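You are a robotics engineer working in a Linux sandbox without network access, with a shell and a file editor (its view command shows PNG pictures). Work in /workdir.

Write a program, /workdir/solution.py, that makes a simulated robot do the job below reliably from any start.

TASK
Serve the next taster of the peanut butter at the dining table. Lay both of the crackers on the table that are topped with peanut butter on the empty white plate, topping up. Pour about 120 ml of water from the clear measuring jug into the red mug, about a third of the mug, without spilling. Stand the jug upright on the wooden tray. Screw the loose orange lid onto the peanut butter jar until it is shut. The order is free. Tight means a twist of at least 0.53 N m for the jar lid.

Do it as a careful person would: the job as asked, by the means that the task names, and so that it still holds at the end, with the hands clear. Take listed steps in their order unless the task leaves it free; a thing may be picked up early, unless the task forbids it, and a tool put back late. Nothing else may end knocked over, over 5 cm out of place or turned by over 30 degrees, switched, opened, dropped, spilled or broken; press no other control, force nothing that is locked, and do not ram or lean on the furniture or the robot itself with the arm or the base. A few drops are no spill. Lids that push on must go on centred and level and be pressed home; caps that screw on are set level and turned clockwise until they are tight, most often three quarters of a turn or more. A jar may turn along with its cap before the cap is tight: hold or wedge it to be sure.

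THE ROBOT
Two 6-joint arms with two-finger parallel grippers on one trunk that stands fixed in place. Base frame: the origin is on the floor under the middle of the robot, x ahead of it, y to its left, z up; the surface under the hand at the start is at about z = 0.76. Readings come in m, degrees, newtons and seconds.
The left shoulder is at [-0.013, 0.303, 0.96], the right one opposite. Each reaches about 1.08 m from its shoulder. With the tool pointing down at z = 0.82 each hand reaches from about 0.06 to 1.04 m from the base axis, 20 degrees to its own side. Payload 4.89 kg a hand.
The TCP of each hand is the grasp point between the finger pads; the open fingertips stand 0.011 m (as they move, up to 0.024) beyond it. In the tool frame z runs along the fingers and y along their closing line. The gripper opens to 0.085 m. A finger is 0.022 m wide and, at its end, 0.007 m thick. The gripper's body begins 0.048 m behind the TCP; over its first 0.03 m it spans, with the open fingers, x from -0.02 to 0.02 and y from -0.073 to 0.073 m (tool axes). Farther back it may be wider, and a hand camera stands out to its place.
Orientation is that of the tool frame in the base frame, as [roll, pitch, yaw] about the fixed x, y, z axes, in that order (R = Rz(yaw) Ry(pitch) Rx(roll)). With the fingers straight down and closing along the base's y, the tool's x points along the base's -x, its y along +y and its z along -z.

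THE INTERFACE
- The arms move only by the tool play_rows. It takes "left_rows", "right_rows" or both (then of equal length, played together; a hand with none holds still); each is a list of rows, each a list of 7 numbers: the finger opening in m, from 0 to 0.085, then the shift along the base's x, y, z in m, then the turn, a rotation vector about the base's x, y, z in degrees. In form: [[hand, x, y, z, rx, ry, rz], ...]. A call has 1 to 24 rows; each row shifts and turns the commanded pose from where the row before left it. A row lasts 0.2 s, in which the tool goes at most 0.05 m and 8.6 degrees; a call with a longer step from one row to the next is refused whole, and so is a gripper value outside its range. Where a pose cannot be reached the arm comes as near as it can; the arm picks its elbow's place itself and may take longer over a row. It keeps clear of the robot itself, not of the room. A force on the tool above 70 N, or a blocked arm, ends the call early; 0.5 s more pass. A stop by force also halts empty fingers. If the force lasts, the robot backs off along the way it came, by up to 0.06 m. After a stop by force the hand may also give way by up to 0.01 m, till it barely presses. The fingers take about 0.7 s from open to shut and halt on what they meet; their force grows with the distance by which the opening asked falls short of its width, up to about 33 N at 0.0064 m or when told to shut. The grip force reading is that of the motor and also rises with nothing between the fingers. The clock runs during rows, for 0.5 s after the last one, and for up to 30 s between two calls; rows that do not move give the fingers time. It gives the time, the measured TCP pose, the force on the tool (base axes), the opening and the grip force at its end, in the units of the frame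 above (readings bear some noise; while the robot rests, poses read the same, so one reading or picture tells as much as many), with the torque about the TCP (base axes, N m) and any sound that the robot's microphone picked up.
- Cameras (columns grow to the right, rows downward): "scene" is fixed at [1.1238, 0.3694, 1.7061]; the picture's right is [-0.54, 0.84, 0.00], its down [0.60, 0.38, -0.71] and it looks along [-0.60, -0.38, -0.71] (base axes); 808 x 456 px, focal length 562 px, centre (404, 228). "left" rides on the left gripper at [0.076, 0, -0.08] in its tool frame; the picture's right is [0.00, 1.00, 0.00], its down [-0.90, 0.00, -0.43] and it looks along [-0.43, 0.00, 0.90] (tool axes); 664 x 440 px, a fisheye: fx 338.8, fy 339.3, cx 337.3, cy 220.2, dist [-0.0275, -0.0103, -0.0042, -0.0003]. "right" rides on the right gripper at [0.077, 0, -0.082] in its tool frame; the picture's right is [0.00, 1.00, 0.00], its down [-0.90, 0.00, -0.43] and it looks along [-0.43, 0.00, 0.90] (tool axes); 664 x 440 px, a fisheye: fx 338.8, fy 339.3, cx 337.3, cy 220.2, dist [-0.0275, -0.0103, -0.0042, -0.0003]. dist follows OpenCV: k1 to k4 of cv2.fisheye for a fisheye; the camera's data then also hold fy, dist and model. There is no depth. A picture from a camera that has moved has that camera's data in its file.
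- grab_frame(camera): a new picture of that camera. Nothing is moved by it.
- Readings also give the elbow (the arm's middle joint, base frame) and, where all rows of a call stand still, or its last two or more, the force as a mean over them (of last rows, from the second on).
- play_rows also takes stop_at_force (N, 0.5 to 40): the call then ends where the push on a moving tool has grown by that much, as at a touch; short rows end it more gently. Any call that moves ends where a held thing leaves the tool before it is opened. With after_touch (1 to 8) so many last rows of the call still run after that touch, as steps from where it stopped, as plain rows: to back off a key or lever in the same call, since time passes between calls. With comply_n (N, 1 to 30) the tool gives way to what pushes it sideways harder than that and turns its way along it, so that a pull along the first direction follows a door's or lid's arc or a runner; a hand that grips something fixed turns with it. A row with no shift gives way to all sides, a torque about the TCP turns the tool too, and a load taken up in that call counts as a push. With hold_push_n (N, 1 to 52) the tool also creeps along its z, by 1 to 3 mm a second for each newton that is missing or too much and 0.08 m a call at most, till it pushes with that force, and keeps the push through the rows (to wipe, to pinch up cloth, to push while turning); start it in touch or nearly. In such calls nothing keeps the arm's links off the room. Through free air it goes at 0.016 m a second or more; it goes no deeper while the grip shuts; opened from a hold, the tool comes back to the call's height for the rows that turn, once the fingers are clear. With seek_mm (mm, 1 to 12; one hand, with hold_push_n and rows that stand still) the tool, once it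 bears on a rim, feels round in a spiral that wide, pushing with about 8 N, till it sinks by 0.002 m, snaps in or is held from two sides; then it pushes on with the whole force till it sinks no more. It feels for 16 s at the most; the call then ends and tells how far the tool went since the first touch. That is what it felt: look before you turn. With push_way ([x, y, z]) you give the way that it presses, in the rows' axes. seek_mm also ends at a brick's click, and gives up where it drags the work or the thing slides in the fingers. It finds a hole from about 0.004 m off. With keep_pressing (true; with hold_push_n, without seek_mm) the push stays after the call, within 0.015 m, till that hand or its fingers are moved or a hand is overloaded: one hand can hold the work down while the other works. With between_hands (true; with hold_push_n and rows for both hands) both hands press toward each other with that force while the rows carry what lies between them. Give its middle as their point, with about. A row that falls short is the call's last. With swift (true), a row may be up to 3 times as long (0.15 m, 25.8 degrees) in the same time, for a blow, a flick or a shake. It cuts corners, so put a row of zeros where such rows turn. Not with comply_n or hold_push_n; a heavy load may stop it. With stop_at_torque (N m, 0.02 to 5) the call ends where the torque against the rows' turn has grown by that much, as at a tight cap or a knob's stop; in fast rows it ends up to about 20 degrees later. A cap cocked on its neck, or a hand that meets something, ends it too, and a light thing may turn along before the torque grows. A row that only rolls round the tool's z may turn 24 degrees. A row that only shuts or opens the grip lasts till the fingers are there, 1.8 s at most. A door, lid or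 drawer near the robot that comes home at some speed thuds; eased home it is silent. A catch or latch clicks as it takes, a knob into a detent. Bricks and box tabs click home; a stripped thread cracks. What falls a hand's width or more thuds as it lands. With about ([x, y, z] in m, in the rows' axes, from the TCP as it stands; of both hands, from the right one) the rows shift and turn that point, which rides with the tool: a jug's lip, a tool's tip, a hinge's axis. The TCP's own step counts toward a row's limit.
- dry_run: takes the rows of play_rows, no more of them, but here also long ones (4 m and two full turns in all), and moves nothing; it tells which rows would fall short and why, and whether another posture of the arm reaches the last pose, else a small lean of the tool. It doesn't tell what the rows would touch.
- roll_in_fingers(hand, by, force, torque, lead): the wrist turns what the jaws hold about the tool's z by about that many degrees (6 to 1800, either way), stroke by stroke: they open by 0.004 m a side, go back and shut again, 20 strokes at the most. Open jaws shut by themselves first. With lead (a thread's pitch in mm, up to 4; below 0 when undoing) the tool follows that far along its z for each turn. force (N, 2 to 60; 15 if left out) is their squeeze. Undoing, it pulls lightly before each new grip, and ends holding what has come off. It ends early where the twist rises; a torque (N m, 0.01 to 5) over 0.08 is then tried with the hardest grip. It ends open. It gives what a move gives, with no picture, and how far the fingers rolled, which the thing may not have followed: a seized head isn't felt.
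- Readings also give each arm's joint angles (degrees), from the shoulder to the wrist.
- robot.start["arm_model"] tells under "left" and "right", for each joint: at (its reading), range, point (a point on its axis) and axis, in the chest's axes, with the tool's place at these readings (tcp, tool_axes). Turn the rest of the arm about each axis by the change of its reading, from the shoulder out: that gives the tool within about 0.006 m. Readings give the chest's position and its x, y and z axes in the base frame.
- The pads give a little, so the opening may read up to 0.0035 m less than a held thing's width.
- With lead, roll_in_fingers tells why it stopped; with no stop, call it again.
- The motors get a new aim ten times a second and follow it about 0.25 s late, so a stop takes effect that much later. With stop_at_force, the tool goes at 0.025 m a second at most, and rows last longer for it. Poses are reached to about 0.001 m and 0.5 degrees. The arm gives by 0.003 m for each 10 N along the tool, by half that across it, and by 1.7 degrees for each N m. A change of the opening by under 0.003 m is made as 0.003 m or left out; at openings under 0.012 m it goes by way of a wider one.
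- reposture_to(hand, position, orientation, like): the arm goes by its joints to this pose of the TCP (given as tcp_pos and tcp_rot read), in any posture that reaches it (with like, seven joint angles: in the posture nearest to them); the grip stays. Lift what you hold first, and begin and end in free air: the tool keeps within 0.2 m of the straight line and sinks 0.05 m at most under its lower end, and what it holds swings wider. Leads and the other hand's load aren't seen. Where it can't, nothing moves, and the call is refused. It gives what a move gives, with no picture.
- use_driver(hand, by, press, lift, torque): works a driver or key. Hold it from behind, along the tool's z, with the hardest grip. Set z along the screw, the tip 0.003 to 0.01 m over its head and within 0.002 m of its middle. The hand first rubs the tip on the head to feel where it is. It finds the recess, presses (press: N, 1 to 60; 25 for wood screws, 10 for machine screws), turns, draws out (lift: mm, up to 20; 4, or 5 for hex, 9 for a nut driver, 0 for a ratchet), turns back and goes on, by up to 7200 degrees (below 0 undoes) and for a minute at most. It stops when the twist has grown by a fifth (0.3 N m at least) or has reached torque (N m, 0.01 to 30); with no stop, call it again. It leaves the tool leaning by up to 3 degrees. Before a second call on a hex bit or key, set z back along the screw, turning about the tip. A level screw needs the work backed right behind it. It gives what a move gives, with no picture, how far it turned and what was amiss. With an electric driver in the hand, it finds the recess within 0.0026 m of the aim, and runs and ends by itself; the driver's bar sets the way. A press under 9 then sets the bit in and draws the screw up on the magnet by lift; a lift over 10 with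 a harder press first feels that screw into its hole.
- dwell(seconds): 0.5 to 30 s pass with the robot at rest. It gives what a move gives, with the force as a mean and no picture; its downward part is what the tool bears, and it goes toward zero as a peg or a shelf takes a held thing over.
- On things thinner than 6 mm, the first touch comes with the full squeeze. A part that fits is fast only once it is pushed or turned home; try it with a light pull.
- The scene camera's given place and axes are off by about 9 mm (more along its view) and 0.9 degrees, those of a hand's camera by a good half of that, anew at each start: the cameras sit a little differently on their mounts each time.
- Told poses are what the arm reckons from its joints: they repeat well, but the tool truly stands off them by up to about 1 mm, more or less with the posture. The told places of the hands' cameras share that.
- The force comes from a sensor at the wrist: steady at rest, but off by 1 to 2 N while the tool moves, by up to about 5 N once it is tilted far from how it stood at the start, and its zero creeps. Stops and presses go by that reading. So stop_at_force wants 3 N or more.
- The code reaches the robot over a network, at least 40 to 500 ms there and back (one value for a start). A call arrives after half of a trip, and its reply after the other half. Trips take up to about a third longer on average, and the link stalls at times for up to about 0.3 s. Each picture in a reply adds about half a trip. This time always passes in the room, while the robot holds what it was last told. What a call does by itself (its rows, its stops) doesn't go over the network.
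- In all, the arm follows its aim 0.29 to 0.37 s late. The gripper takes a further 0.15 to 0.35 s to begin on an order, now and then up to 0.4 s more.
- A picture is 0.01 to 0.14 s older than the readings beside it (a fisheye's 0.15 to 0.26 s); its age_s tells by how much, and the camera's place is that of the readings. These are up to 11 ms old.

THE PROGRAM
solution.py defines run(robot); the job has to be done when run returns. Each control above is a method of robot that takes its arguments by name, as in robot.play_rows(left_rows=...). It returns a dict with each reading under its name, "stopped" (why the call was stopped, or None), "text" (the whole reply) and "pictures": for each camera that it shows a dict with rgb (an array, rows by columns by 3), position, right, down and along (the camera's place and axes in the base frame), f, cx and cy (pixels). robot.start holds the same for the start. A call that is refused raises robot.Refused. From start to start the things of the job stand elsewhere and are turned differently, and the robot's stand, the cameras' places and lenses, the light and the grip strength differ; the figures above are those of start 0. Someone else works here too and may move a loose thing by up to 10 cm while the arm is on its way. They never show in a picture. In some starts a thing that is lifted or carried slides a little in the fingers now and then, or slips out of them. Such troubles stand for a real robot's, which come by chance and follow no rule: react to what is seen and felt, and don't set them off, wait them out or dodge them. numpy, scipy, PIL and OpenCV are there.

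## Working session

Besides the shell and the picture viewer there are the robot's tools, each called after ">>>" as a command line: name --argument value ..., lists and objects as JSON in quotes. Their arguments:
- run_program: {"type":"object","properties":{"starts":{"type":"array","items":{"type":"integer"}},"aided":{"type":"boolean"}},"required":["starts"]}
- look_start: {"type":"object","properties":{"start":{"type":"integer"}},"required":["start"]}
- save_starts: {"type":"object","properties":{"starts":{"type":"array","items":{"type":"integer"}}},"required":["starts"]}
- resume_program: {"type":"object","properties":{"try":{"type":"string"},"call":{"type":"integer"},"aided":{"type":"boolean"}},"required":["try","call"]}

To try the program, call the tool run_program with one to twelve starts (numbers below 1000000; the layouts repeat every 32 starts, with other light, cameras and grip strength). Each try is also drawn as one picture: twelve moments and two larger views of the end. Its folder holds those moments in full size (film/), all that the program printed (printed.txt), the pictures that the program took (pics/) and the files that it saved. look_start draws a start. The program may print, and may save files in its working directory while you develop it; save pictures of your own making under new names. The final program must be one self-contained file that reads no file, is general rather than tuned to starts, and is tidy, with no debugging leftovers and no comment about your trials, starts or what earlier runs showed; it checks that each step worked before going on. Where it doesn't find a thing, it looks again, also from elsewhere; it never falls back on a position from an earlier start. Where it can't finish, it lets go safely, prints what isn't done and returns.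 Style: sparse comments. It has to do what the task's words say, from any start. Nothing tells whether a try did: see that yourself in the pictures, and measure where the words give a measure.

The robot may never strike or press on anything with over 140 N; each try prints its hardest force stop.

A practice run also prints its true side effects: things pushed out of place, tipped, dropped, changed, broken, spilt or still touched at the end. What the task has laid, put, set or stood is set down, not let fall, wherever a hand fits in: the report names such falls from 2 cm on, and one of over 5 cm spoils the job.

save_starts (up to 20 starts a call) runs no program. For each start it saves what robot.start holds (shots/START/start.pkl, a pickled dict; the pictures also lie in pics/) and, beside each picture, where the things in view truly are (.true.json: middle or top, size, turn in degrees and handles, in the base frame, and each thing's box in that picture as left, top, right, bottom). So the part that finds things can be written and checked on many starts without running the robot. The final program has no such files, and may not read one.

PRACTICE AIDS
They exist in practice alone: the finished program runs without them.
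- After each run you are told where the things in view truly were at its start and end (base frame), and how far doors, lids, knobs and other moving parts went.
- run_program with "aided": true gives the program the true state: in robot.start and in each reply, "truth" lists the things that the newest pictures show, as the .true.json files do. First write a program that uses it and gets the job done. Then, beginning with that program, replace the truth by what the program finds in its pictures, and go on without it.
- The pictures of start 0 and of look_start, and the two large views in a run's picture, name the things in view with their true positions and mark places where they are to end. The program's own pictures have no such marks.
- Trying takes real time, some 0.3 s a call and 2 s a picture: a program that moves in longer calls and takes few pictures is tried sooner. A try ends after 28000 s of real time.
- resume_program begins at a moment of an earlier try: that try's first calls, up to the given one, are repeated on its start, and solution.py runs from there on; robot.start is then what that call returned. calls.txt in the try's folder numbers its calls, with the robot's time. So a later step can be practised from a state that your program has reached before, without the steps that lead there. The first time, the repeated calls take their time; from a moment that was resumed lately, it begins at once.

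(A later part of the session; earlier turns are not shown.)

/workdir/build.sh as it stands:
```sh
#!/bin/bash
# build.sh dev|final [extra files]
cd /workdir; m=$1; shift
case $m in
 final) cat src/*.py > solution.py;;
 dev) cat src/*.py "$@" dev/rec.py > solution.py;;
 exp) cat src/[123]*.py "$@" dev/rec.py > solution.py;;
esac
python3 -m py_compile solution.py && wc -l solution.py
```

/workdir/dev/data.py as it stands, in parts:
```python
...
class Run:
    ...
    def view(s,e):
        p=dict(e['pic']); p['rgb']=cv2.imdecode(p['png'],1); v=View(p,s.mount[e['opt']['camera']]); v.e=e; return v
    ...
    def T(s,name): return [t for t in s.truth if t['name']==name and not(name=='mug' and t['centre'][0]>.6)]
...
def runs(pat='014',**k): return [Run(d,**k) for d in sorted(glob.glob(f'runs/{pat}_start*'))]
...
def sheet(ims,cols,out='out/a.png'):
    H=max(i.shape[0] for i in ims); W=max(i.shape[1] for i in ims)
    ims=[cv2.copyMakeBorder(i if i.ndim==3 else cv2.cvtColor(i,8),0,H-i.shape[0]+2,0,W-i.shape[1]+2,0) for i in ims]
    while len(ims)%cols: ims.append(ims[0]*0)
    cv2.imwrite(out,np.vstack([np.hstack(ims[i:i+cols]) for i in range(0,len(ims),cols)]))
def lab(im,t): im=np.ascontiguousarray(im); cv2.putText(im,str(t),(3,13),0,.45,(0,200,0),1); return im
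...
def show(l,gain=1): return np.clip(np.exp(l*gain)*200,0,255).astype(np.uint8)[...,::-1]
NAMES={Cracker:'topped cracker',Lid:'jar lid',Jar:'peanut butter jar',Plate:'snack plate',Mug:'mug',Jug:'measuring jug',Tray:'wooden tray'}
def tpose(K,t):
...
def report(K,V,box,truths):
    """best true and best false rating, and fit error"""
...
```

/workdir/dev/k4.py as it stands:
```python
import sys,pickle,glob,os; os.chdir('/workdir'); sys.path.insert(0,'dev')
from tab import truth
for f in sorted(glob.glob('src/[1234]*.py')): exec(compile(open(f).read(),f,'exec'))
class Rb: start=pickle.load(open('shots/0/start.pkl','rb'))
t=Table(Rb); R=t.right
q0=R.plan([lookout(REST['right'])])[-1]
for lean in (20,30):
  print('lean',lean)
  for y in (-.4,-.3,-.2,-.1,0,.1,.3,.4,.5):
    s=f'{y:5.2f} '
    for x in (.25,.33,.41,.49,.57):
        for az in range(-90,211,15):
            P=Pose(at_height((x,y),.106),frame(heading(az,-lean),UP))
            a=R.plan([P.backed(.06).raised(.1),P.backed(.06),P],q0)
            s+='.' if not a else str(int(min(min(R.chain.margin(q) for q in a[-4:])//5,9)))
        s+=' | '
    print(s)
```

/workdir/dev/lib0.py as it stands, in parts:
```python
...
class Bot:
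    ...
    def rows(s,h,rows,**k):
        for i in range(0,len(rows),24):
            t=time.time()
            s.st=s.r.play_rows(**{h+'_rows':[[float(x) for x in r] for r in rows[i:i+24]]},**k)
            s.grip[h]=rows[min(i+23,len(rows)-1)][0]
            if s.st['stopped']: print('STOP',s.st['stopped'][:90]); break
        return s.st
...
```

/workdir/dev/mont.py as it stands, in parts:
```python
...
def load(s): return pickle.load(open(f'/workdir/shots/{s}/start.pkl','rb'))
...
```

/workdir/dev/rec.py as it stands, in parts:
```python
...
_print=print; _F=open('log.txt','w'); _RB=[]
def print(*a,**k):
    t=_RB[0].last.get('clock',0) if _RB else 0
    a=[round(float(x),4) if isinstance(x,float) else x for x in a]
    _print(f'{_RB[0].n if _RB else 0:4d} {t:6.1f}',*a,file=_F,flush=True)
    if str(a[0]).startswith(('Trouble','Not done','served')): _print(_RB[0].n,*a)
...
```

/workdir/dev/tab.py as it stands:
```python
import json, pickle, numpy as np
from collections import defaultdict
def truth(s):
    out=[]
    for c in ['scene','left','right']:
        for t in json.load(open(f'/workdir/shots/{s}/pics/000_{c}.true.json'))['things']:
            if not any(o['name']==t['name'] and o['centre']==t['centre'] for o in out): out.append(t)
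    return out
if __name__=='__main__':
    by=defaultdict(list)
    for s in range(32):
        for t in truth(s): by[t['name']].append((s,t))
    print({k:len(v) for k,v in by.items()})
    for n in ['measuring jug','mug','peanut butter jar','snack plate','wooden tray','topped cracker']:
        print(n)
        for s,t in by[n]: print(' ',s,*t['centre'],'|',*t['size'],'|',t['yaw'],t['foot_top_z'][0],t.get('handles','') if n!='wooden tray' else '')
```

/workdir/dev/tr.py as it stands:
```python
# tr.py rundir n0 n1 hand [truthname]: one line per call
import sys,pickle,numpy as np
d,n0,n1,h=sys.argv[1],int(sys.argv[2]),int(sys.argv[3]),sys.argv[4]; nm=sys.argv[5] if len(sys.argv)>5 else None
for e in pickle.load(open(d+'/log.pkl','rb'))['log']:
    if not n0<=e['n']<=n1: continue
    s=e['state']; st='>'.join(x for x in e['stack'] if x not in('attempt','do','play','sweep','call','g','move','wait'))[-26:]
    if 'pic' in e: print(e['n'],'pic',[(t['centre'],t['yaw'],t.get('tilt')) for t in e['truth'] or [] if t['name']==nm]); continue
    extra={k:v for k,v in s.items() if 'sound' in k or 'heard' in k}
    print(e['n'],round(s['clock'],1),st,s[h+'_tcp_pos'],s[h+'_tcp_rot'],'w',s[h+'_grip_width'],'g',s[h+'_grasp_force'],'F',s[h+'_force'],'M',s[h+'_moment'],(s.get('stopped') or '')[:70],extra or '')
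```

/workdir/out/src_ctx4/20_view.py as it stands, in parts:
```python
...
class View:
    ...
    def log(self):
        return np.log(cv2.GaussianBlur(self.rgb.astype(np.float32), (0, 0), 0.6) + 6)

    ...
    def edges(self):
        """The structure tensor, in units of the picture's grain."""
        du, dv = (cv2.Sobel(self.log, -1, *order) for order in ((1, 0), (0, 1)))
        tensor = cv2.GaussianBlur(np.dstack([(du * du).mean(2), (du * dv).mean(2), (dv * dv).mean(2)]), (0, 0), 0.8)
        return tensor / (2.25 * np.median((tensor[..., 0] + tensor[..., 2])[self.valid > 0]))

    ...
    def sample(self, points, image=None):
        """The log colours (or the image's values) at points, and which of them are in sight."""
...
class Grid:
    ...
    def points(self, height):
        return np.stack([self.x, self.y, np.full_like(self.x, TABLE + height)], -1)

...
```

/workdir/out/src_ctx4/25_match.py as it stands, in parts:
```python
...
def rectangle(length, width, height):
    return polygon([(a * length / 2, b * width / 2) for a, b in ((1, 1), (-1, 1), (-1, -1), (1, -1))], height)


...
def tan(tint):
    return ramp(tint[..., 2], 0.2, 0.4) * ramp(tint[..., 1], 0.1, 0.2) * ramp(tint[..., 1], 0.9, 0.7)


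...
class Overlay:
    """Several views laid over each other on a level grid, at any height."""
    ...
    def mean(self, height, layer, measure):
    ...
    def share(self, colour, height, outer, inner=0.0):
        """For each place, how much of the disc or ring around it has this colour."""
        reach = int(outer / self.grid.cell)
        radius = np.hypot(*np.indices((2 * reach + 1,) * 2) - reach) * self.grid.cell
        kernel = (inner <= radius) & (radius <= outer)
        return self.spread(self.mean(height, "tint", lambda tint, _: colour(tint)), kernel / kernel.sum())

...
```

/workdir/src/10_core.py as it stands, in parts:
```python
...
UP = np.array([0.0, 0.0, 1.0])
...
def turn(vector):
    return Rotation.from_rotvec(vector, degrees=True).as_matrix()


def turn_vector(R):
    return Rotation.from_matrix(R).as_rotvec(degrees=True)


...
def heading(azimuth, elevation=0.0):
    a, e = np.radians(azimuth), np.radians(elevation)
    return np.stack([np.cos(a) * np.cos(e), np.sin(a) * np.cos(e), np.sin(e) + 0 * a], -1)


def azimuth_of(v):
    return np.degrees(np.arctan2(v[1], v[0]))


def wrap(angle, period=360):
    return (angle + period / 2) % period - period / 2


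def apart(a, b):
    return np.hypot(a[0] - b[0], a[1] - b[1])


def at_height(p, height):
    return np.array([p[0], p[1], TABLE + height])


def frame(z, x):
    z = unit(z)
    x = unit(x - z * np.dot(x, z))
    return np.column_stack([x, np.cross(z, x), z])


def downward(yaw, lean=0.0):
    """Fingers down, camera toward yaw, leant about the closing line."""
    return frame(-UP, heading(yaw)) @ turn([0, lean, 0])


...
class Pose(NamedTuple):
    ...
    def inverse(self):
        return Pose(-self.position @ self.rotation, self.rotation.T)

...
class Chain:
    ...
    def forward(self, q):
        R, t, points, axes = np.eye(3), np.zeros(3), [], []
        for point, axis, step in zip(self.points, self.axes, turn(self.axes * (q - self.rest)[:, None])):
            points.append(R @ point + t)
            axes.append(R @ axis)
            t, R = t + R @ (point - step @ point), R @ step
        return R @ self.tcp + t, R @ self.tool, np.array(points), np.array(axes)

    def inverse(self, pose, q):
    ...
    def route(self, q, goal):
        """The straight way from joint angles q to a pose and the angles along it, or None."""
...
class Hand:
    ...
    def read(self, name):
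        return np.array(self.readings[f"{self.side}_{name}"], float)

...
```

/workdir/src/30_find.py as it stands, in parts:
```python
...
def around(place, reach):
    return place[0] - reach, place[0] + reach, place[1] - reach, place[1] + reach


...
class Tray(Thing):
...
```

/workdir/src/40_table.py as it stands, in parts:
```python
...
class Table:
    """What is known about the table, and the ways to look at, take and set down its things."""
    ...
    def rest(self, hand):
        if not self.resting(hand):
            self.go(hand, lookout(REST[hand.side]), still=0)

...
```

View /workdir/runs/019_start5/film.png

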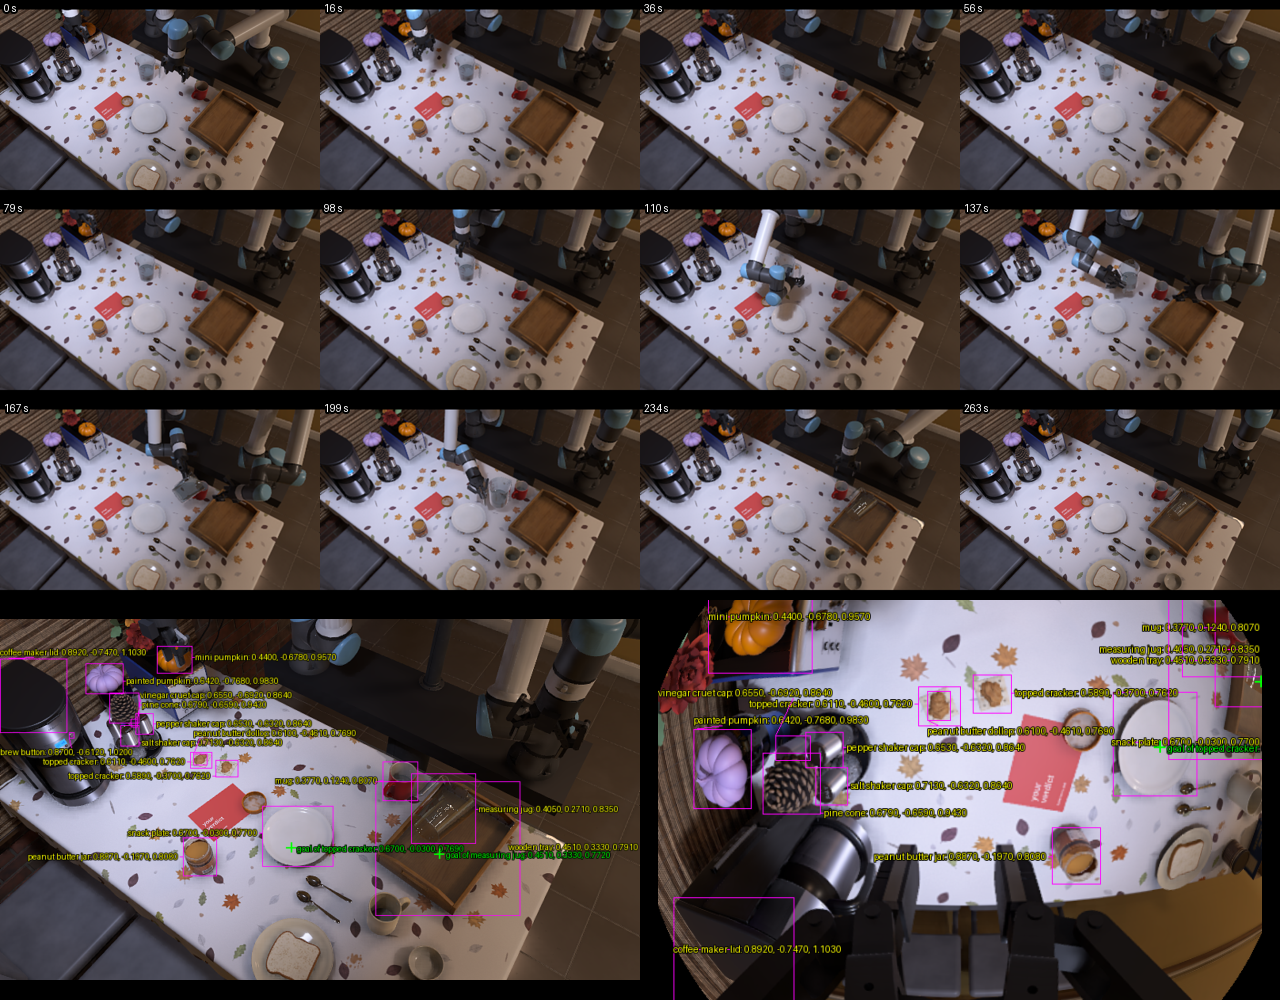

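```bash
cd /workdir; python3 - <<'E'
exec(open('/workdir/dev/data.py').read())
L=pickle.load(open('runs/019_start0/log.pkl','rb'))['log']
e=L[68]; print({k:v for k,v in e['state'].items() if not k.startswith('right')})
ims=[]
for s,ns in((5,(114,123,129)),(3,(119,125,131)),(5,(74,90,106)),(3,(79,81,83))):
    L=pickle.load(open(f'runs/019_start{s}/log.pkl','rb'))['log']
    for n in ns: ims.append(lab(cv2.resize(cv2.imdecode(L[n-1]['pic']['png'],1)[...,::-1],None,fx=.75,fy=.75),f'{s}:{n}'))
sheet(ims,3)
E
grep -n -i -m3 "reach\|short" runs/019_start0/calls.txt | cut -c1-400
```

```text
{'stopped': None, 'clock': 135.5, 'left_tcp_pos': [0.2866, 0.2707, 0.9535], 'left_tcp_rot': [-179.9, -40.0, -100.0], 'left_force': [1.0, -0.6, 1.6], 'left_moment': [0.19, 0.16, -0.12], 'left_grip_width': 0.0851, 'left_grasp_force': 0.1, 'left_joint angles': [-32.8, -35.3, 0.0, 142.9, 78.0, 61.8, 39.6], 'left_elbow': [-0.142, 0.281, 1.307], 'left hand out of reach, approached as far as the arm can': "row 17 (row 17: the arm would meet the robot's body; short by 0.019 m and 5.0 degrees)", "left joints allow a turn about the tool's z of": [210.0, -130.0], 'chest position': [0.0001, -0.0001, 0.9601], 'chest axes': [[1.0, 0.0, -0.0001], [0.0, 1.0, 0.0], [0.0001, 0.0, 1.0]]}
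```

View /workdir/out/a.png

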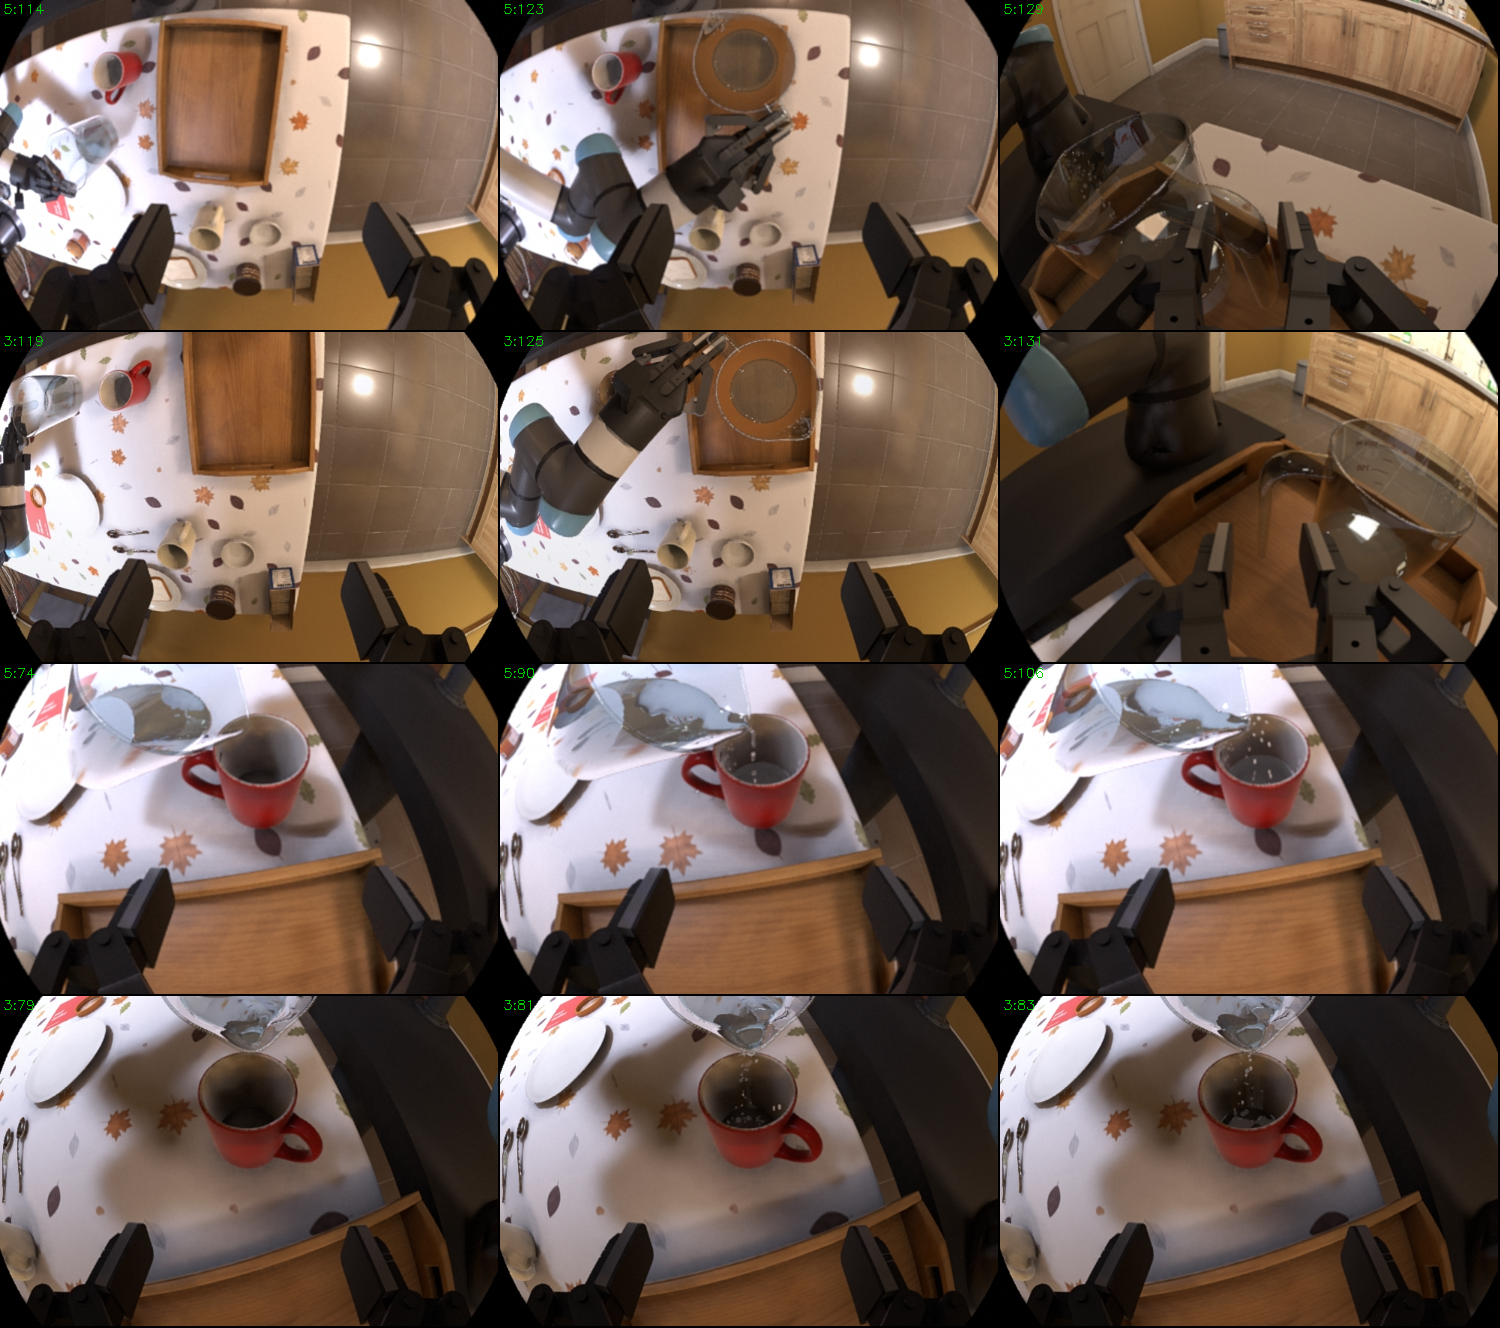

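```bash
cd /workdir; cat > dev/e12.py <<'E'

def run(robot):
    table=Table(robot); out=[]
    table.rest(table.left); table.rest(table.right)
    for hand in (table.left,table.right):
        base=hand.chain.points[0]; sg=-1 if hand.side=='left' else 1
        for az in (-15,15,45,75):
            for h,kind in ((.03,'v'),(.22,'v'),(.42,'v'),(.16,'in'),(.106,'t+'),(.106,'t-'),(.106,'out')):
                a=az*sg; R={'v':downward(a+180-30),'in':frame(heading(a+80*sg,-45),UP),'t+':frame(heading(a+100,-20),UP),'t-':frame(heading(a-100,-20),UP),'out':frame(heading(a+40,-20),UP)}[kind]
                P0=Pose(at_height(base+.55*heading(a),h),R); rt=hand.chain.route(hand.joints,P0)
                if not rt: continue
                line=rt[0]; rows=[]; p,Q=hand.pose
                poses=[line((i+1)/4) for i in range(4)]+[Pose(P0.position-.02*(i+1)*heading(a),R) for i in range(20)]
                for p1,R1 in poses: rows.append([.085,*map(float,p1-p),*map(float,turn_vector(R1@Q.T))]); p,Q=p1,R1
                try: r=robot.dry_run(**{hand.side+'_rows':rows})
                except robot.Refused as e: print('ref',e); continue
                out.append((hand.side,az,h,kind,poses,rt[1][-1],r['text']))
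    _pk.dump(out,open('dry.pkl','wb')); _print(out[0][-1][:1500])
E
./build.sh dev dev/e12.py
cat > dev/l4.py <<'E'
exec(open('/workdir/dev/data.py').read())
RS=runs('01[4569]')
for r in RS:
    V=[r.view(e) for e in r.shots if e['opt']['camera']=='left' and (e['tag'] not in('','plate') or 'survey' in e['stack'])][:6]
    t=r.T('wooden tray')[0]; c=np.array(t['centre']); v=V[0]
    ins,s=v.sample(aligned_pts:=at_height(c,.01)+np.linspace(-.14,.14,15)[:,None,None]*heading(t['yaw'])+np.linspace(-.09,.09,11)[None,:,None]*heading(t['yaw']+90),v.tint)
    ring=np.vstack([rectangle(.40,.31,0)])@turn(t['yaw']*UP).T+at_height(c,0); ring=ring[(ring[:,0]>.22)&(ring[:,1]<.5)]
    o,so=v.sample(ring,v.tint)
    print(r.dir[5:],np.percentile(ins[s],[10,90],axis=0).T.round(2).tolist(),np.percentile(o[so],[20,80],axis=0).T.round(2).tolist(),report(Tray,V[:1],Tray.zone,[t]),'|',report(Tray,V,Tray.zone,[t]))
E
python3 dev/l4.py
```

```text
1728 solution.py
014_start33 [[-1.02, -0.61], [0.26, 0.36], [0.32, 0.5]] [[-0.69, -0.39], [0.03, 0.15], [0.02, 0.18]] MISS f0.27@[0.48 0.37] | 0.64(-0,1,-0°) f0.08
014_start34 [[-1.12, -0.69], [0.27, 0.38], [0.34, 0.54]] [[-0.6, -0.34], [0.03, 0.16], [0.01, 0.23]] MISS f0.44@[0.44 0.32] | 0.67(8,0,1°) f0.17
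014_start37 [[-1.06, -0.62], [0.24, 0.34], [0.3, 0.48]] [[-2.25, -0.27], [0.03, 0.66], [0.03, 1.04]] MISS f0.32@[0.48 0.32] | 0.73(-0,-0,0°) f0.06
014_start38 [[-1.03, -0.62], [0.26, 0.37], [0.32, 0.53]] [[-0.48, -0.37], [0.06, 0.13], [0.06, 0.18]] MISS f0.27@[0.49 0.42] | 0.54(-1,-1,0°) f0.07
014_start40 [[-1.08, -0.62], [0.29, 0.38], [0.34, 0.52]] [[-0.91, -0.5], [0.1, 0.24], [0.1, 0.24]] 0.21(0,-3,-1°) f0.00 | 0.58(-1,1,0°) f0.04
014_start42 [[-1.22, -0.62], [0.25, 0.37], [0.31, 0.49]] [[-0.62, -0.43], [0.08, 0.15], [0.1, 0.22]] MISS f0.21 | 0.52(7,-0,0°) f0.02
014_start45 [[-1.15, -0.73], [0.27, 0.37], [0.33, 0.53]] [[-0.62, -0.39], [0.08, 0.15], [0.07, 0.24]] MISS f0.34@[0.44 0.39] | 0.42(8,1,1°) f0.02
014_start46 [[-1.39, -0.55], [0.25, 0.4], [0.32, 0.52]] [[-1.1, -0.27], [0.05, 0.3], [0.06, 0.39]] MISS f0.20 | MISS f0.36@[0.43 0.45]
014_start55 [[-0.98, -0.68], [0.27, 0.35], [0.34, 0.47]] [[-0.68, -0.36], [0.05, 0.14], [0.05, 0.2]] MISS f0.30@[0.44 0.42] | 0.50(-0,-1,-1°) f0.02
014_start56 [[-1.03, -0.64], [0.25, 0.32], [0.33, 0.44]] [[-0.55, -0.36], [0.04, 0.14], [0.05, 0.19]] MISS f0.15 | 0.51(-1,1,0°) f0.07
014_start59 [[-1.03, -0.6], [0.25, 0.37], [0.32, 0.55]] [[-0.46, -0.25], [0.05, 0.15], [0.05, 0.23]] MISS f0.32@[0.49 0.35] | 0.58(1,-1,0°) f0.05
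014_start63 [[-1.07, -0.64], [0.26, 0.37], [0.34, 0.55]] [[-0.95, -0.3], [0.07, 0.13], [0.06, 0.22]] MISS f0.24 | 0.42(-1,1,0°) f0.02
015_start0 [[-1.16, -0.8], [0.32, 0.39], [0.45, 0.65]] [[-0.33, -0.19], [-0.02, 0.06], [-0.01, 0.15]] 0.68(1,1,-0°) f0.03 | 0.76(-0,1,-0°) f0.08
015_start1 [[-1.07, -0.77], [0.28, 0.36], [0.33, 0.6]] [[-0.85, -0.13], [0.02, 0.31], [0.01, 0.49]] 0.65(1,-1,-1°) f0.05 | 0.73(1,-0,-0°) f0.04
016_start2 [[-1.18, -0.75], [0.29, 0.4], [0.25, 0.65]] [[-0.38, -0.15], [0.01, 0.08], [-0.03, 0.1]] 0.67(-0,1,1°) f0.06 | 0.70(-1,0,0°) f0.11
016_start3 [[-1.34, -0.91], [0.38, 0.43], [0.53, 0.72]] [[-0.66, -0.36], [0.02, 0.2], [0.03, 0.31]] 0.52(1,-2,-1°) f0.12 | 0.77(-0,-1,-1°) f0.10
016_start4 [[-1.31, -0.77], [0.26, 0.37], [0.28, 0.67]] [[-0.63, -0.19], [-0.05, 0.18], [-0.03, 0.27]] 0.60(1,1,1°) f0.03 | 0.77(0,1,1°) f0.04
016_start5 [[-1.28, -0.62], [0.2, 0.34], [0.22, 0.57]] [[-1.08, -0.21], [-0.01, 0.23], [-0.01, 0.39]] 0.62(1,-0,-0°) f0.01 | 0.81(-0,1,0°) f0.05
016_start6 [[-1.11, -0.79], [0.32, 0.4], [0.4, 0.69]] [[-0.76, -0.2], [0.01, 0.21], [0.06, 0.3]] 0.68(1,-1,-0°) f0.08 | 0.77(0,-0,-1°) f0.08
016_start7 [[-1.35, -0.65], [0.21, 0.36], [0.25, 0.64]] [[-0.89, -0.23], [-0.01, 0.31], [0.02, 0.5]] 0.66(1,-1,-0°) f0.02 | 0.75(0,1,1°) f0.13
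019_start0 [[-1.17, -0.79], [0.33, 0.39], [0.44, 0.65]] [[-0.33, -0.18], [-0.01, 0.06], [-0.01, 0.14]] 0.68(-1,1,-0°) f0.03 | 0.77(-0,1,-0°) f0.10
019_start3 [[-1.34, -0.91], [0.38, 0.43], [0.51, 0.72]] [[-0.63, -0.35], [0.02, 0.19], [0.03, 0.29]] 0.52(1,-2,-1°) f0.11 | 0.77(-0,-1,-0°) f0.11
019_start4 [[-1.31, -0.77], [0.26, 0.37], [0.28, 0.67]] [[-0.62, -0.19], [-0.05, 0.18], [-0.03, 0.26]] 0.60(1,1,1°) f0.03 | 0.79(0,1,0°) f0.03
019_start5 [[-1.28, -0.62], [0.2, 0.34], [0.23, 0.57]] [[-1.08, -0.21], [-0.01, 0.23], [-0.0, 0.39]] 0.62(1,-0,0°) f0.01 | 0.81(0,1,-0°) f0.06
```

>>> run_program --starts '[0]'

```text
start 0: the program ran to its end; ended at 12 s after 58 calls; force stops 0; side effects: none; picture: runs/020_start0/film.png
truly, at the start (base frame, m): topped cracker middle [0.564, -0.432, 0.762], turned -31.0 degrees; snack plate middle [0.62, -0.08, 0.77], turned -180.0 degrees; topped cracker middle [0.503, -0.284, 0.762], turned 75.0 degrees; measuring jug middle [0.404, -0.119, 0.832], turned 58.0 degrees; mug middle [0.263, 0.11, 0.807], turned -115.0 degrees; wooden tray middle [0.335, 0.376, 0.791], turned -95.0 degrees; peanut butter jar middle [0.778, -0.453, 0.808], turned 126.0 degrees; mini pumpkin middle [0.39, -0.728, 0.957], turned -160.0 degrees; pine cone middle [0.629, -0.709, 0.943], turned -160.0 degrees; silk flower bunch middle [0.374, -0.855, 1.049], turned 180.0 degrees; pepper shaker cap middle [0.603, -0.682, 0.864], turned -180.0 degrees; frozen button middle [0.443, -0.674, 0.837], slid to -0.0 (shut 0.0, open 0.002); painted pumpkin middle [0.592, -0.818, 0.983], turned 180.0 degrees; reheat button middle [0.443, -0.674, 0.813], slid to -0.0 (shut 0.0, open 0.002); salt shaker cap middle [0.663, -0.682, 0.864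], turned -180.0 degrees; brew button middle [0.82, -0.662, 1.02], slid to -0.0 (shut 0.0, open 0.002)
truly, at the end (base frame, m): topped cracker middle [0.564, -0.432, 0.762], turned -31.0 degrees; snack plate middle [0.62, -0.08, 0.77], turned -180.0 degrees; topped cracker middle [0.503, -0.284, 0.762], turned 75.0 degrees; measuring jug middle [0.404, -0.119, 0.832], turned 58.0 degrees; mug middle [0.263, 0.11, 0.807], turned -115.0 degrees; wooden tray middle [0.335, 0.376, 0.791], turned -95.0 degrees; peanut butter jar middle [0.778, -0.453, 0.808], turned 126.0 degrees; brew button middle [0.82, -0.662, 1.02], slid to -0.0 (shut 0.0, open 0.002); pine cone middle [0.629, -0.709, 0.943], turned -160.0 degrees; pepper shaker cap middle [0.603, -0.682, 0.864], turned -180.0 degrees; salt shaker cap middle [0.663, -0.682, 0.864], turned -180.0 degrees; peanut butter dollop middle [0.565, -0.432, 0.769]; coffee maker lid middle [0.842, -0.796, 1.103], turned to -0.0 degrees (shut 0.0, open 100.0)
truly, parts that move: frozen button slides from 0 (shut) to 2 (open) mm: -0 at the start, -0 to -0 on the way, -0 at the end; reheat button slides from 0 (shut) to 2 (open) mm: -0 at the start, -0 to -0 on the way, -0 at the end; brew button slides from 0 (shut) to 2 (open) mm: -0 at the start, -0 to -0 on the way, -0 at the end; coffee maker lid turns from 0 (shut) to 100 (open) degrees: -0 at the start, -0 to -0 on the way, -0 at the end
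Traceback (most recent call last):
  File "solution.py", line 1726, in run
    try: _run(_RB[0])
         ~~~~^^^^^^^^
  File "solution.py", line 1664, in run
    _pk.dump(out,open('dry.pkl','wb')); _print(out[0][-1][:1500])
    ~~~~~~~~^^^^^^^^^^^^^^^^^^^^^^^^^^
_pickle.PicklingError: Can't pickle <class '<run_path>.Pose'>: import of module '<run_path>' failed
```

```bash
cd /workdir; sed -i 's/out.append((hand.side,az,h,kind,poses,/out.append((hand.side,az,h,kind,[tuple(P) for P in poses],/' dev/e12.py; ./build.sh dev dev/e12.py
cat > dev/l5.py <<'E'
exec(open('/workdir/dev/data.py').read())
r=Run('runs/019_start5'); v=r.view(r.log[113]); t=r.T('wooden tray')[0]; c=np.array(t['centre'])
o=Overlay([v],around(c,.35),.004); E=np.max([o.edges(Tray.edge,y) for y in range(0,180,3)],0); S=o.share(tan,.01,.1)
i=tuple(np.rint((c[:2]-o.grid.corner)/.004).astype(int)); print(E[i],S[i],E.max())
T=o.mean(.01,'tint',lambda t,_:tan(t))
sheet([cv2.resize((np.clip(a,0,1)*255).astype(np.uint8)[::-1,::-1],None,fx=2,fy=2) for a in (E,S,T)],3)
E
python3 dev/l5.py
```

```text
1728 solution.py
0.7009153 0.33848205 0.7009153
```

>>> run_program --starts '[0]' --aided true

```text
start 0: the program ran to its end; ended at 13 s after 58 calls; force stops 0; side effects: none; picture: runs/021_start0/film.png
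truly, at the start (base frame, m): topped cracker middle [0.564, -0.432, 0.762], turned -31.0 degrees; snack plate middle [0.62, -0.08, 0.77], turned -180.0 degrees; topped cracker middle [0.503, -0.284, 0.762], turned 75.0 degrees; measuring jug middle [0.404, -0.119, 0.832], turned 58.0 degrees; mug middle [0.263, 0.11, 0.807], turned -115.0 degrees; wooden tray middle [0.335, 0.376, 0.791], turned -95.0 degrees; peanut butter jar middle [0.778, -0.453, 0.808], turned 126.0 degrees; mini pumpkin middle [0.39, -0.728, 0.957], turned -160.0 degrees; pine cone middle [0.629, -0.709, 0.943], turned -160.0 degrees; silk flower bunch middle [0.374, -0.855, 1.049], turned 180.0 degrees; pepper shaker cap middle [0.603, -0.682, 0.864], turned -180.0 degrees; frozen button middle [0.443, -0.674, 0.837], slid to -0.0 (shut 0.0, open 0.002); painted pumpkin middle [0.592, -0.818, 0.983], turned 180.0 degrees; reheat button middle [0.443, -0.674, 0.813], slid to -0.0 (shut 0.0, open 0.002); salt shaker cap middle [0.663, -0.682, 0.864], turned -180.0 degrees; brew button middle [0.82, -0.662, 1.02], slid to -0.0 (shut 0.0, open 0.002)
truly, at the end (base frame, m): topped cracker middle [0.564, -0.432, 0.762], turned -31.0 degrees; snack plate middle [0.62, -0.08, 0.77], turned -180.0 degrees; topped cracker middle [0.503, -0.284, 0.762], turned 75.0 degrees; measuring jug middle [0.404, -0.119, 0.832], turned 58.0 degrees; mug middle [0.263, 0.11, 0.807], turned -115.0 degrees; wooden tray middle [0.335, 0.376, 0.791], turned -95.0 degrees; peanut butter jar middle [0.778, -0.453, 0.808], turned 126.0 degrees; brew button middle [0.82, -0.662, 1.02], slid to -0.0 (shut 0.0, open 0.002); pine cone middle [0.629, -0.709, 0.943], turned -160.0 degrees; pepper shaker cap middle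 [0.603, -0.682, 0.864], turned -180.0 degrees; salt shaker cap middle [0.663, -0.682, 0.864], turned -180.0 degrees; peanut butter dollop middle [0.565, -0.432, 0.769]; coffee maker lid middle [0.842, -0.796, 1.103], turned to -0.0 degrees (shut 0.0, open 100.0)
truly, parts that move: frozen button slides from 0 (shut) to 2 (open) mm: -0 at the start, -0 to -0 on the way, -0 at the end; reheat button slides from 0 (shut) to 2 (open) mm: -0 at the start, -0 to -0 on the way, -0 at the end; brew button slides from 0 (shut) to 2 (open) mm: -0 at the start, -0 to -0 on the way, -0 at the end; coffee maker lid turns from 0 (shut) to 100 (open) degrees: -0 at the start, -0 to -0 on the way, -0 at the end
left hand would fall short: row 19, 20, 21, 22, 23, 24 (row 19: the arm would meet the robot's body; short by 0.017 m and 0.0 degrees; no clear posture reaches the last pose from here; it does with the tool turned by [-8.0, 13.0, 0.0] degrees about the base axes)
```

```bash
cd /workdir; cat > dev/k7.py <<'E'
exec(open('/workdir/dev/k4.py').read().split('for lean')[0])
import re
np.set_printoptions(precision=0,suppress=True,linewidth=170)
for side,az,h,kind,poses,q,text in pickle.load(open('runs/021_start0/dry.pkl','rb')):
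    H=getattr(t,side); m=re.search(r'\(row (\d+): ([^;]*); short by ([\d.]+)',text)
    if not m: print(side,az,h,kind,'ok'); continue
    n=int(m[1])
    if n<=4: print(side,az,h,kind,'early',n,m[2]); continue
    for P in poses[3:n-1]:
        q1=H.chain.inverse(P,q); q=q if q1 is None else q1
    p,R_,pts,_=H.chain.forward(q); b=pts[0]
    print(side[0],az,h,kind,m[2][-14:],m[3],'tcp %.2f w2 %.2f w1 %.2f'%(apart(p,b),apart(pts[4],b),apart(pts[3],b)),q,'elbow',(pts[2]*100))
E
python3 dev/k7.py
```

```text
l -15 0.03 v e robot's body 0.017 tcp 0.27 w2 0.19 w1 0.13 [-45.  -5. 159. 154.  90. -60.] elbow [  4.  39. 138.]
l -15 0.22 v e robot's body 0.005 tcp 0.21 w2 0.15 w1 0.06 [-55. -51. 142.  91.  90. -70.] elbow [-13.  15. 123.]
left -15 0.42 v ok
l -15 0.16 in e robot's body 0.009 tcp 0.27 w2 0.23 w1 0.18 [-77. -21. 142.  83.  64.  29.] elbow [  3.  27. 136.]
left -15 0.106 t+ ok
left -15 0.106 t- ok
l -15 0.106 out e robot's body 0.006 tcp 0.39 w2 0.22 w1 0.18 [ -12.   53.  151.  267.  130. -162.] elbow [ 39.  48. 122.]
l 15 0.03 v e robot's body 0.017 tcp 0.27 w2 0.19 w1 0.13 [-15.  -5. 159. 154.  90. -60.] elbow [  2.  40. 138.]
l 15 0.22 v e robot's body 0.005 tcp 0.21 w2 0.15 w1 0.06 [-25. -51. 142.  91.  90. -70.] elbow [-24.  28. 123.]
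left 15 0.42 v ok
l 15 0.16 in e robot's body 0.009 tcp 0.27 w2 0.23 w1 0.18 [-47. -21. 142.  83.  64.  29.] elbow [ -4.  30. 136.]
left 15 0.106 t+ ok
left 15 0.106 t- ok
l 15 0.106 out e robot's body 0.005 tcp 0.39 w2 0.22 w1 0.18 [  18.   53.  151.  267.  130. -162.] elbow [ 38.  31. 122.]
l 45 0.03 v e robot's body 0.016 tcp 0.27 w2 0.19 w1 0.13 [ 15.  -5. 159. 154.  90. -60.] elbow [  2.  42. 138.]
l 45 0.22 v e robot's body 0.005 tcp 0.21 w2 0.15 w1 0.06 [  5. -51. 142.  91.  90. -70.] elbow [-27.  44. 123.]
left 45 0.42 v ok
l 45 0.16 in e robot's body 0.009 tcp 0.27 w2 0.23 w1 0.18 [-17. -21. 142.  83.  64.  29.] elbow [ -8.  37. 136.]
left 45 0.106 t+ ok
left 45 0.106 t- ok
l 45 0.106 out e robot's body 0.021 tcp 0.53 w2 0.34 w1 0.32 [  47.   47.  132.  243.  129. -163.] elbow [ 27.  19. 125.]
left 75 0.03 v early 4 the arm would meet the robot's body
l 75 0.22 v e robot's body 0.006 tcp 0.21 w2 0.15 w1 0.06 [ 35. -51. 142.  91.  90. -70.] elbow [-21.  61. 123.]
left 75 0.42 v ok
l 75 0.16 in e robot's body 0.009 tcp 0.27 w2 0.23 w1 0.18 [ 13. -21. 142.  83.  64.  29.] elbow [ -9.  45. 136.]
left 75 0.106 t+ early 4 the arm would meet the other arm
left 75 0.106 t- ok
left 75 0.106 out early 4 the arm would meet the robot's body
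r -15 0.03 v e robot's body 0.019 tcp 0.27 w2 0.19 w1 0.13 [-45.  -5. 159. 154.  90.   0.] elbow [  4. -39. 138.]
r -15 0.22 v e robot's body 0.021 tcp 0.19 w2 0.14 w1 0.04 [-60. -57. 143.  86.  90. -15.] elbow [-11. -11. 119.]
right -15 0.42 v ok
r -15 0.16 in e robot's body 0.009 tcp 0.27 w2 0.23 w1 0.18 [-77. -21. 142.  83.  64.  29.] elbow [  3. -27. 136.]
right -15 0.106 t+ ok
right -15 0.106 t- ok
r -15 0.106 out e robot's body 0.01 tcp 0.41 w2 0.20 w1 0.15 [-76.  10. 158. 142.  23.  61.] elbow [  9. -49. 138.]
r 15 0.03 v e robot's body 0.019 tcp 0.27 w2 0.19 w1 0.13 [-15.  -5. 159. 154.  90.   0.] elbow [  2. -40. 138.]
r 15 0.22 v e robot's body 0.004 tcp 0.19 w2 0.14 w1 0.04 [-30. -57. 143.  86.  90. -15.] elbow [-25. -24. 119.]
right 15 0.42 v ok
r 15 0.16 in e robot's body 0.009 tcp 0.27 w2 0.23 w1 0.18 [-47. -21. 142.  83.  64.  29.] elbow [ -4. -30. 136.]
right 15 0.106 t+ ok
right 15 0.106 t- ok
r 15 0.106 out e robot's body 0.01 tcp 0.41 w2 0.20 w1 0.15 [-46.  10. 158. 142.  23.  61.] elbow [ 12. -47. 138.]
r 45 0.03 v e robot's body 0.019 tcp 0.27 w2 0.19 w1 0.13 [ 15.  -5. 159. 154.  90.   0.] elbow [  2. -42. 138.]
r 45 0.22 v e robot's body 0.022 tcp 0.17 w2 0.13 w1 0.01 [ -7. -64. 143.  79.  90. -22.] elbow [-32. -37. 115.]
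right 45 0.42 v ok
r 45 0.16 in e robot's body 0.009 tcp 0.27 w2 0.23 w1 0.18 [-17. -21. 142.  83.  64.  29.] elbow [ -8. -37. 136.]
right 45 0.106 t+ ok
right 45 0.106 t- ok
r 45 0.106 out e robot's body 0.01 tcp 0.41 w2 0.20 w1 0.15 [-16.  10. 158. 142.  23.  61.] elbow [ 13. -43. 138.]
right 75 0.03 v early 4 the arm would meet the robot's body
r 75 0.22 v e robot's body 0.004 tcp 0.19 w2 0.14 w1 0.04 [ 30. -57. 143.  86.  90. -15.] elbow [-25. -59. 119.]
right 75 0.42 v ok
r 75 0.16 in e robot's body 0.01 tcp 0.27 w2 0.23 w1 0.18 [ 13. -21. 142.  83.  64.  29.] elbow [ -9. -45. 136.]
r 75 0.106 t+ e robot's body 0.004 tcp 0.17 w2 0.28 w1 0.24 [  2.   6. 144.  80.  83.   2.] elbow [ 11. -41. 138.]
right 75 0.106 t- early 4 the arm would meet the other arm
r 75 0.106 out e robot's body 0.012 tcp 0.41 w2 0.20 w1 0.15 [ 14.  10. 158. 142.  23.  61.] elbow [ 13. -39. 138.]
```

```bash
cd /workdir; cat > dev/l6.py <<'E'
# jug pose in the right tool over a run
exec(open('/workdir/dev/data.py').read())
for d in sys.argv[1:]:
    print(d); last=None
    for e in pickle.load(open(d+'/log.pkl','rb'))['log']:
        s=e['state']; T=[t for t in e['truth'] or [] if t['name']=='measuring jug']
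        if not T or 'pic' not in e or s['right_grip_width']>.04: continue
        t=T[0]; R=Rotation.from_euler('xyz',s['right_tcp_rot'],degrees=True).as_matrix(); loc=(np.array(t['centre'])-s['right_tcp_pos'])@R*1e3
        key=loc.round()
        if last is None or np.abs(key-last).max()>1.5: print('  ',e['n'],e['stack'][-3:],key,'yaw',round(wrap(t['yaw']-azimuth_of(R[:,2]))),'tilt',t['tilt'],'w',s['right_grip_width'],s['right_grasp_force']); last=key
E
python3 dev/l6.py runs/019_start[345]; python3 dev/tr.py runs/019_start3 126 131 right 'measuring jug';  python3 dev/tr.py runs/019_start4 142 147 right 'measuring jug'; grep -v "seek\|meter" runs/019_start4/log.txt
```

```text
runs/019_start3
   71 ['settle', 'confirm', 'look'] [-34.  80.  19.] yaw 86 tilt 1 w 0.0101 29.9
   125 ['do', 'stand_jug', 'look'] [-35.  80.  23.] yaw 87 tilt 2 w 0.0101 29.9
   131 ['do', 'stand_jug', 'look'] [-37.  81.  83.] yaw 87 tilt 0 w 0.0336 0.1
   135 ['settle', 'confirm', 'look'] [275. 850. 356.] yaw -22 tilt 0 w 0.0336 0.0
runs/019_start4
   85 ['settle', 'confirm', 'look'] [-32.  78.  18.] yaw 87 tilt 1 w 0.01 30.4
   88 ['pour', 'confirm', 'look'] [-32.  79.  23.] yaw 94 tilt 6 w 0.0096 30.8
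   141 ['do', 'stand_jug', 'look'] [-32.  80.  25.] yaw 94 tilt 12 w 0.01 30.6
   147 ['do', 'stand_jug', 'look'] [-43.  84.  81.] yaw 85 tilt 0 w 0.0344 0.1
   151 ['settle', 'confirm', 'look'] [258. 759. 360.] yaw 70 tilt 0 w 0.0344 0.0
runs/019_start5
   66 ['settle', 'confirm', 'look'] [-31. -79.  21.] yaw -87 tilt 1 w 0.0099 24.4
   74 ['pour', 'meter', 'look'] [-33. -79.  22.] yaw -69 tilt 51 w 0.0099 24.1
   129 ['do', 'stand_jug', 'look'] [-43. -61.  48.] yaw -115 tilt 9 w 0.0334 0.0
   134 ['settle', 'confirm', 'look'] [216. 692. 362.] yaw -35 tilt 86 w 0.0334 0.1
126 227.5 stand_jug>set_down>go [0.2911, 0.3631, 0.9044] [171.6, -69.7, 143.9] w 0.0101 g 29.8 F [-0.2, -1.2, -3.6] M [-0.25, 0.09, -0.05]  
127 230.5 stand_jug>set_down>feel [0.2914, 0.3631, 0.879] [170.5, -69.9, 144.9] w 0.0101 g 30.0 F [0.0, -0.9, -2.6] M [-0.12, 0.08, -0.03] stopped in row 11 (right hand): the force on the tool changed by as mu 
128 232.4 _jug>set_down>release>grip [0.2914, 0.363, 0.8791] [172.0, -70.0, 143.5] w 0.0336 g 0.1 F [-0.1, -0.7, 0.6] M [0.07, -0.15, 0.01]  
129 234.5 stand_jug>set_down [0.3322, 0.3235, 0.8998] [172.0, -70.0, 143.5] w 0.0336 g 0.1 F [-0.5, -0.4, -0.1] M [0.11, -0.11, -0.03]  
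130 235.8 stand_jug>look [0.332, 0.3236, 0.8997] [172.0, -70.0, 143.5] w 0.0336 g 0.1 F [-0.7, -1.0, 0.0] M [0.14, -0.12, -0.09]  
131 pic [([0.343, 0.429, 0.841], -138.0, 0)]
142 243.3 stand_jug>set_down>go [0.3451, 0.2546, 0.9053] [171.7, -69.5, 173.8] w 0.01 g 30.9 F [-0.8, -1.2, -4.7] M [-0.39, 0.04, -0.05]  
143 245.8 stand_jug>set_down>feel [0.3448, 0.2543, 0.8849] [171.4, -69.6, 174.1] w 0.01 g 31.1 F [-0.6, -0.7, -4.1] M [-0.33, 0.09, 0.01] stopped in row 9 (right hand): the force on the tool changed by as muc 
144 247.5 _jug>set_down>release>grip [0.345, 0.2542, 0.8853] [172.0, -69.8, 173.4] w 0.0344 g 0.0 F [-0.3, -2.0, -0.5] M [0.02, 0.02, -0.05]  
145 249.5 stand_jug>set_down [0.3993, 0.2392, 0.9055] [172.1, -69.8, 173.4] w 0.0344 g 0.0 F [-0.7, -0.8, -0.1] M [-0.04, -0.01, 0.01]  
146 250.6 stand_jug>look [0.3992, 0.2394, 0.9054] [172.1, -69.8, 173.4] w 0.0344 g 0.1 F [-0.6, -1.0, -0.2] M [-0.03, 0.0, -0.02]  
147 pic [([0.361, 0.339, 0.841], -110.0, 0)]
  19   29.1 mount right [  0.4715  -1.4142 -10.263    0.1585  -0.1342  -0.1068]
  39   63.9 mount left [ 2.0815 -0.3691  4.0751  0.378   0.2399 -0.3257]
  43   80.0 update jug [ 0.3563 -0.2797] off 0.0017 rating 0.51 err [-0.1  3.1] 1.7
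  55   99.8 gauge jug 408.2133 0.0563 0.6 err [0.5 1.3] 0.4
  58  106.2 update jug [ 0.3565 -0.2827] off 0.0012 rating 0.55 err [0.1 0.2] -1.1
  63  118.0 stands_in jug 0.6831 0.0025
  68  133.3 feel None True h 0.1165 foot None
  74  146.6 update jug [ 0.3561 -0.2834] off 0.0009 rating 0.55 err [0.5 1. ] -0.9
  78  152.9 stands_in jug 0.6281 0.0011
  82  163.8 took jug right yaw 167 lean 70 w 0.01 h 0.1346
  85  169.6 update red mug [0.2895 0.0658] off 0.0025 rating 0.74 err [1.1 3. ] 
  88  174.7 update red mug [0.2894 0.0659] off 0.0001 rating 0.72 err [1.  3.1] 
  91  181.0 stands_in red mug 0.8478 0.0032
 132  222.1 served 117.9884
 135  227.6 update tray [0.3688 0.3279] off 0.0006 rating 0.55 err [-0.2  0.9] 0.4
 141  240.9 stands_in tray 0.8666 0.0001
 143  245.8 feel jug True h 0.1249 foot 0.0206
 147  250.6 stands_in jug 0.4744 0.0115
 147  250.6 stands True
 147  250.6 Not done None
 151  259.7 update red mug [0.2878 0.0632] off 0.0032 rating 0.7 err [-0.6  0.3] 
 163  279.3 gauge red mug 122.4122 0.0423 0.33 err [-1.6  0.7] 
 163  279.3 served gauge 122.4122
 165  286.4 end
```

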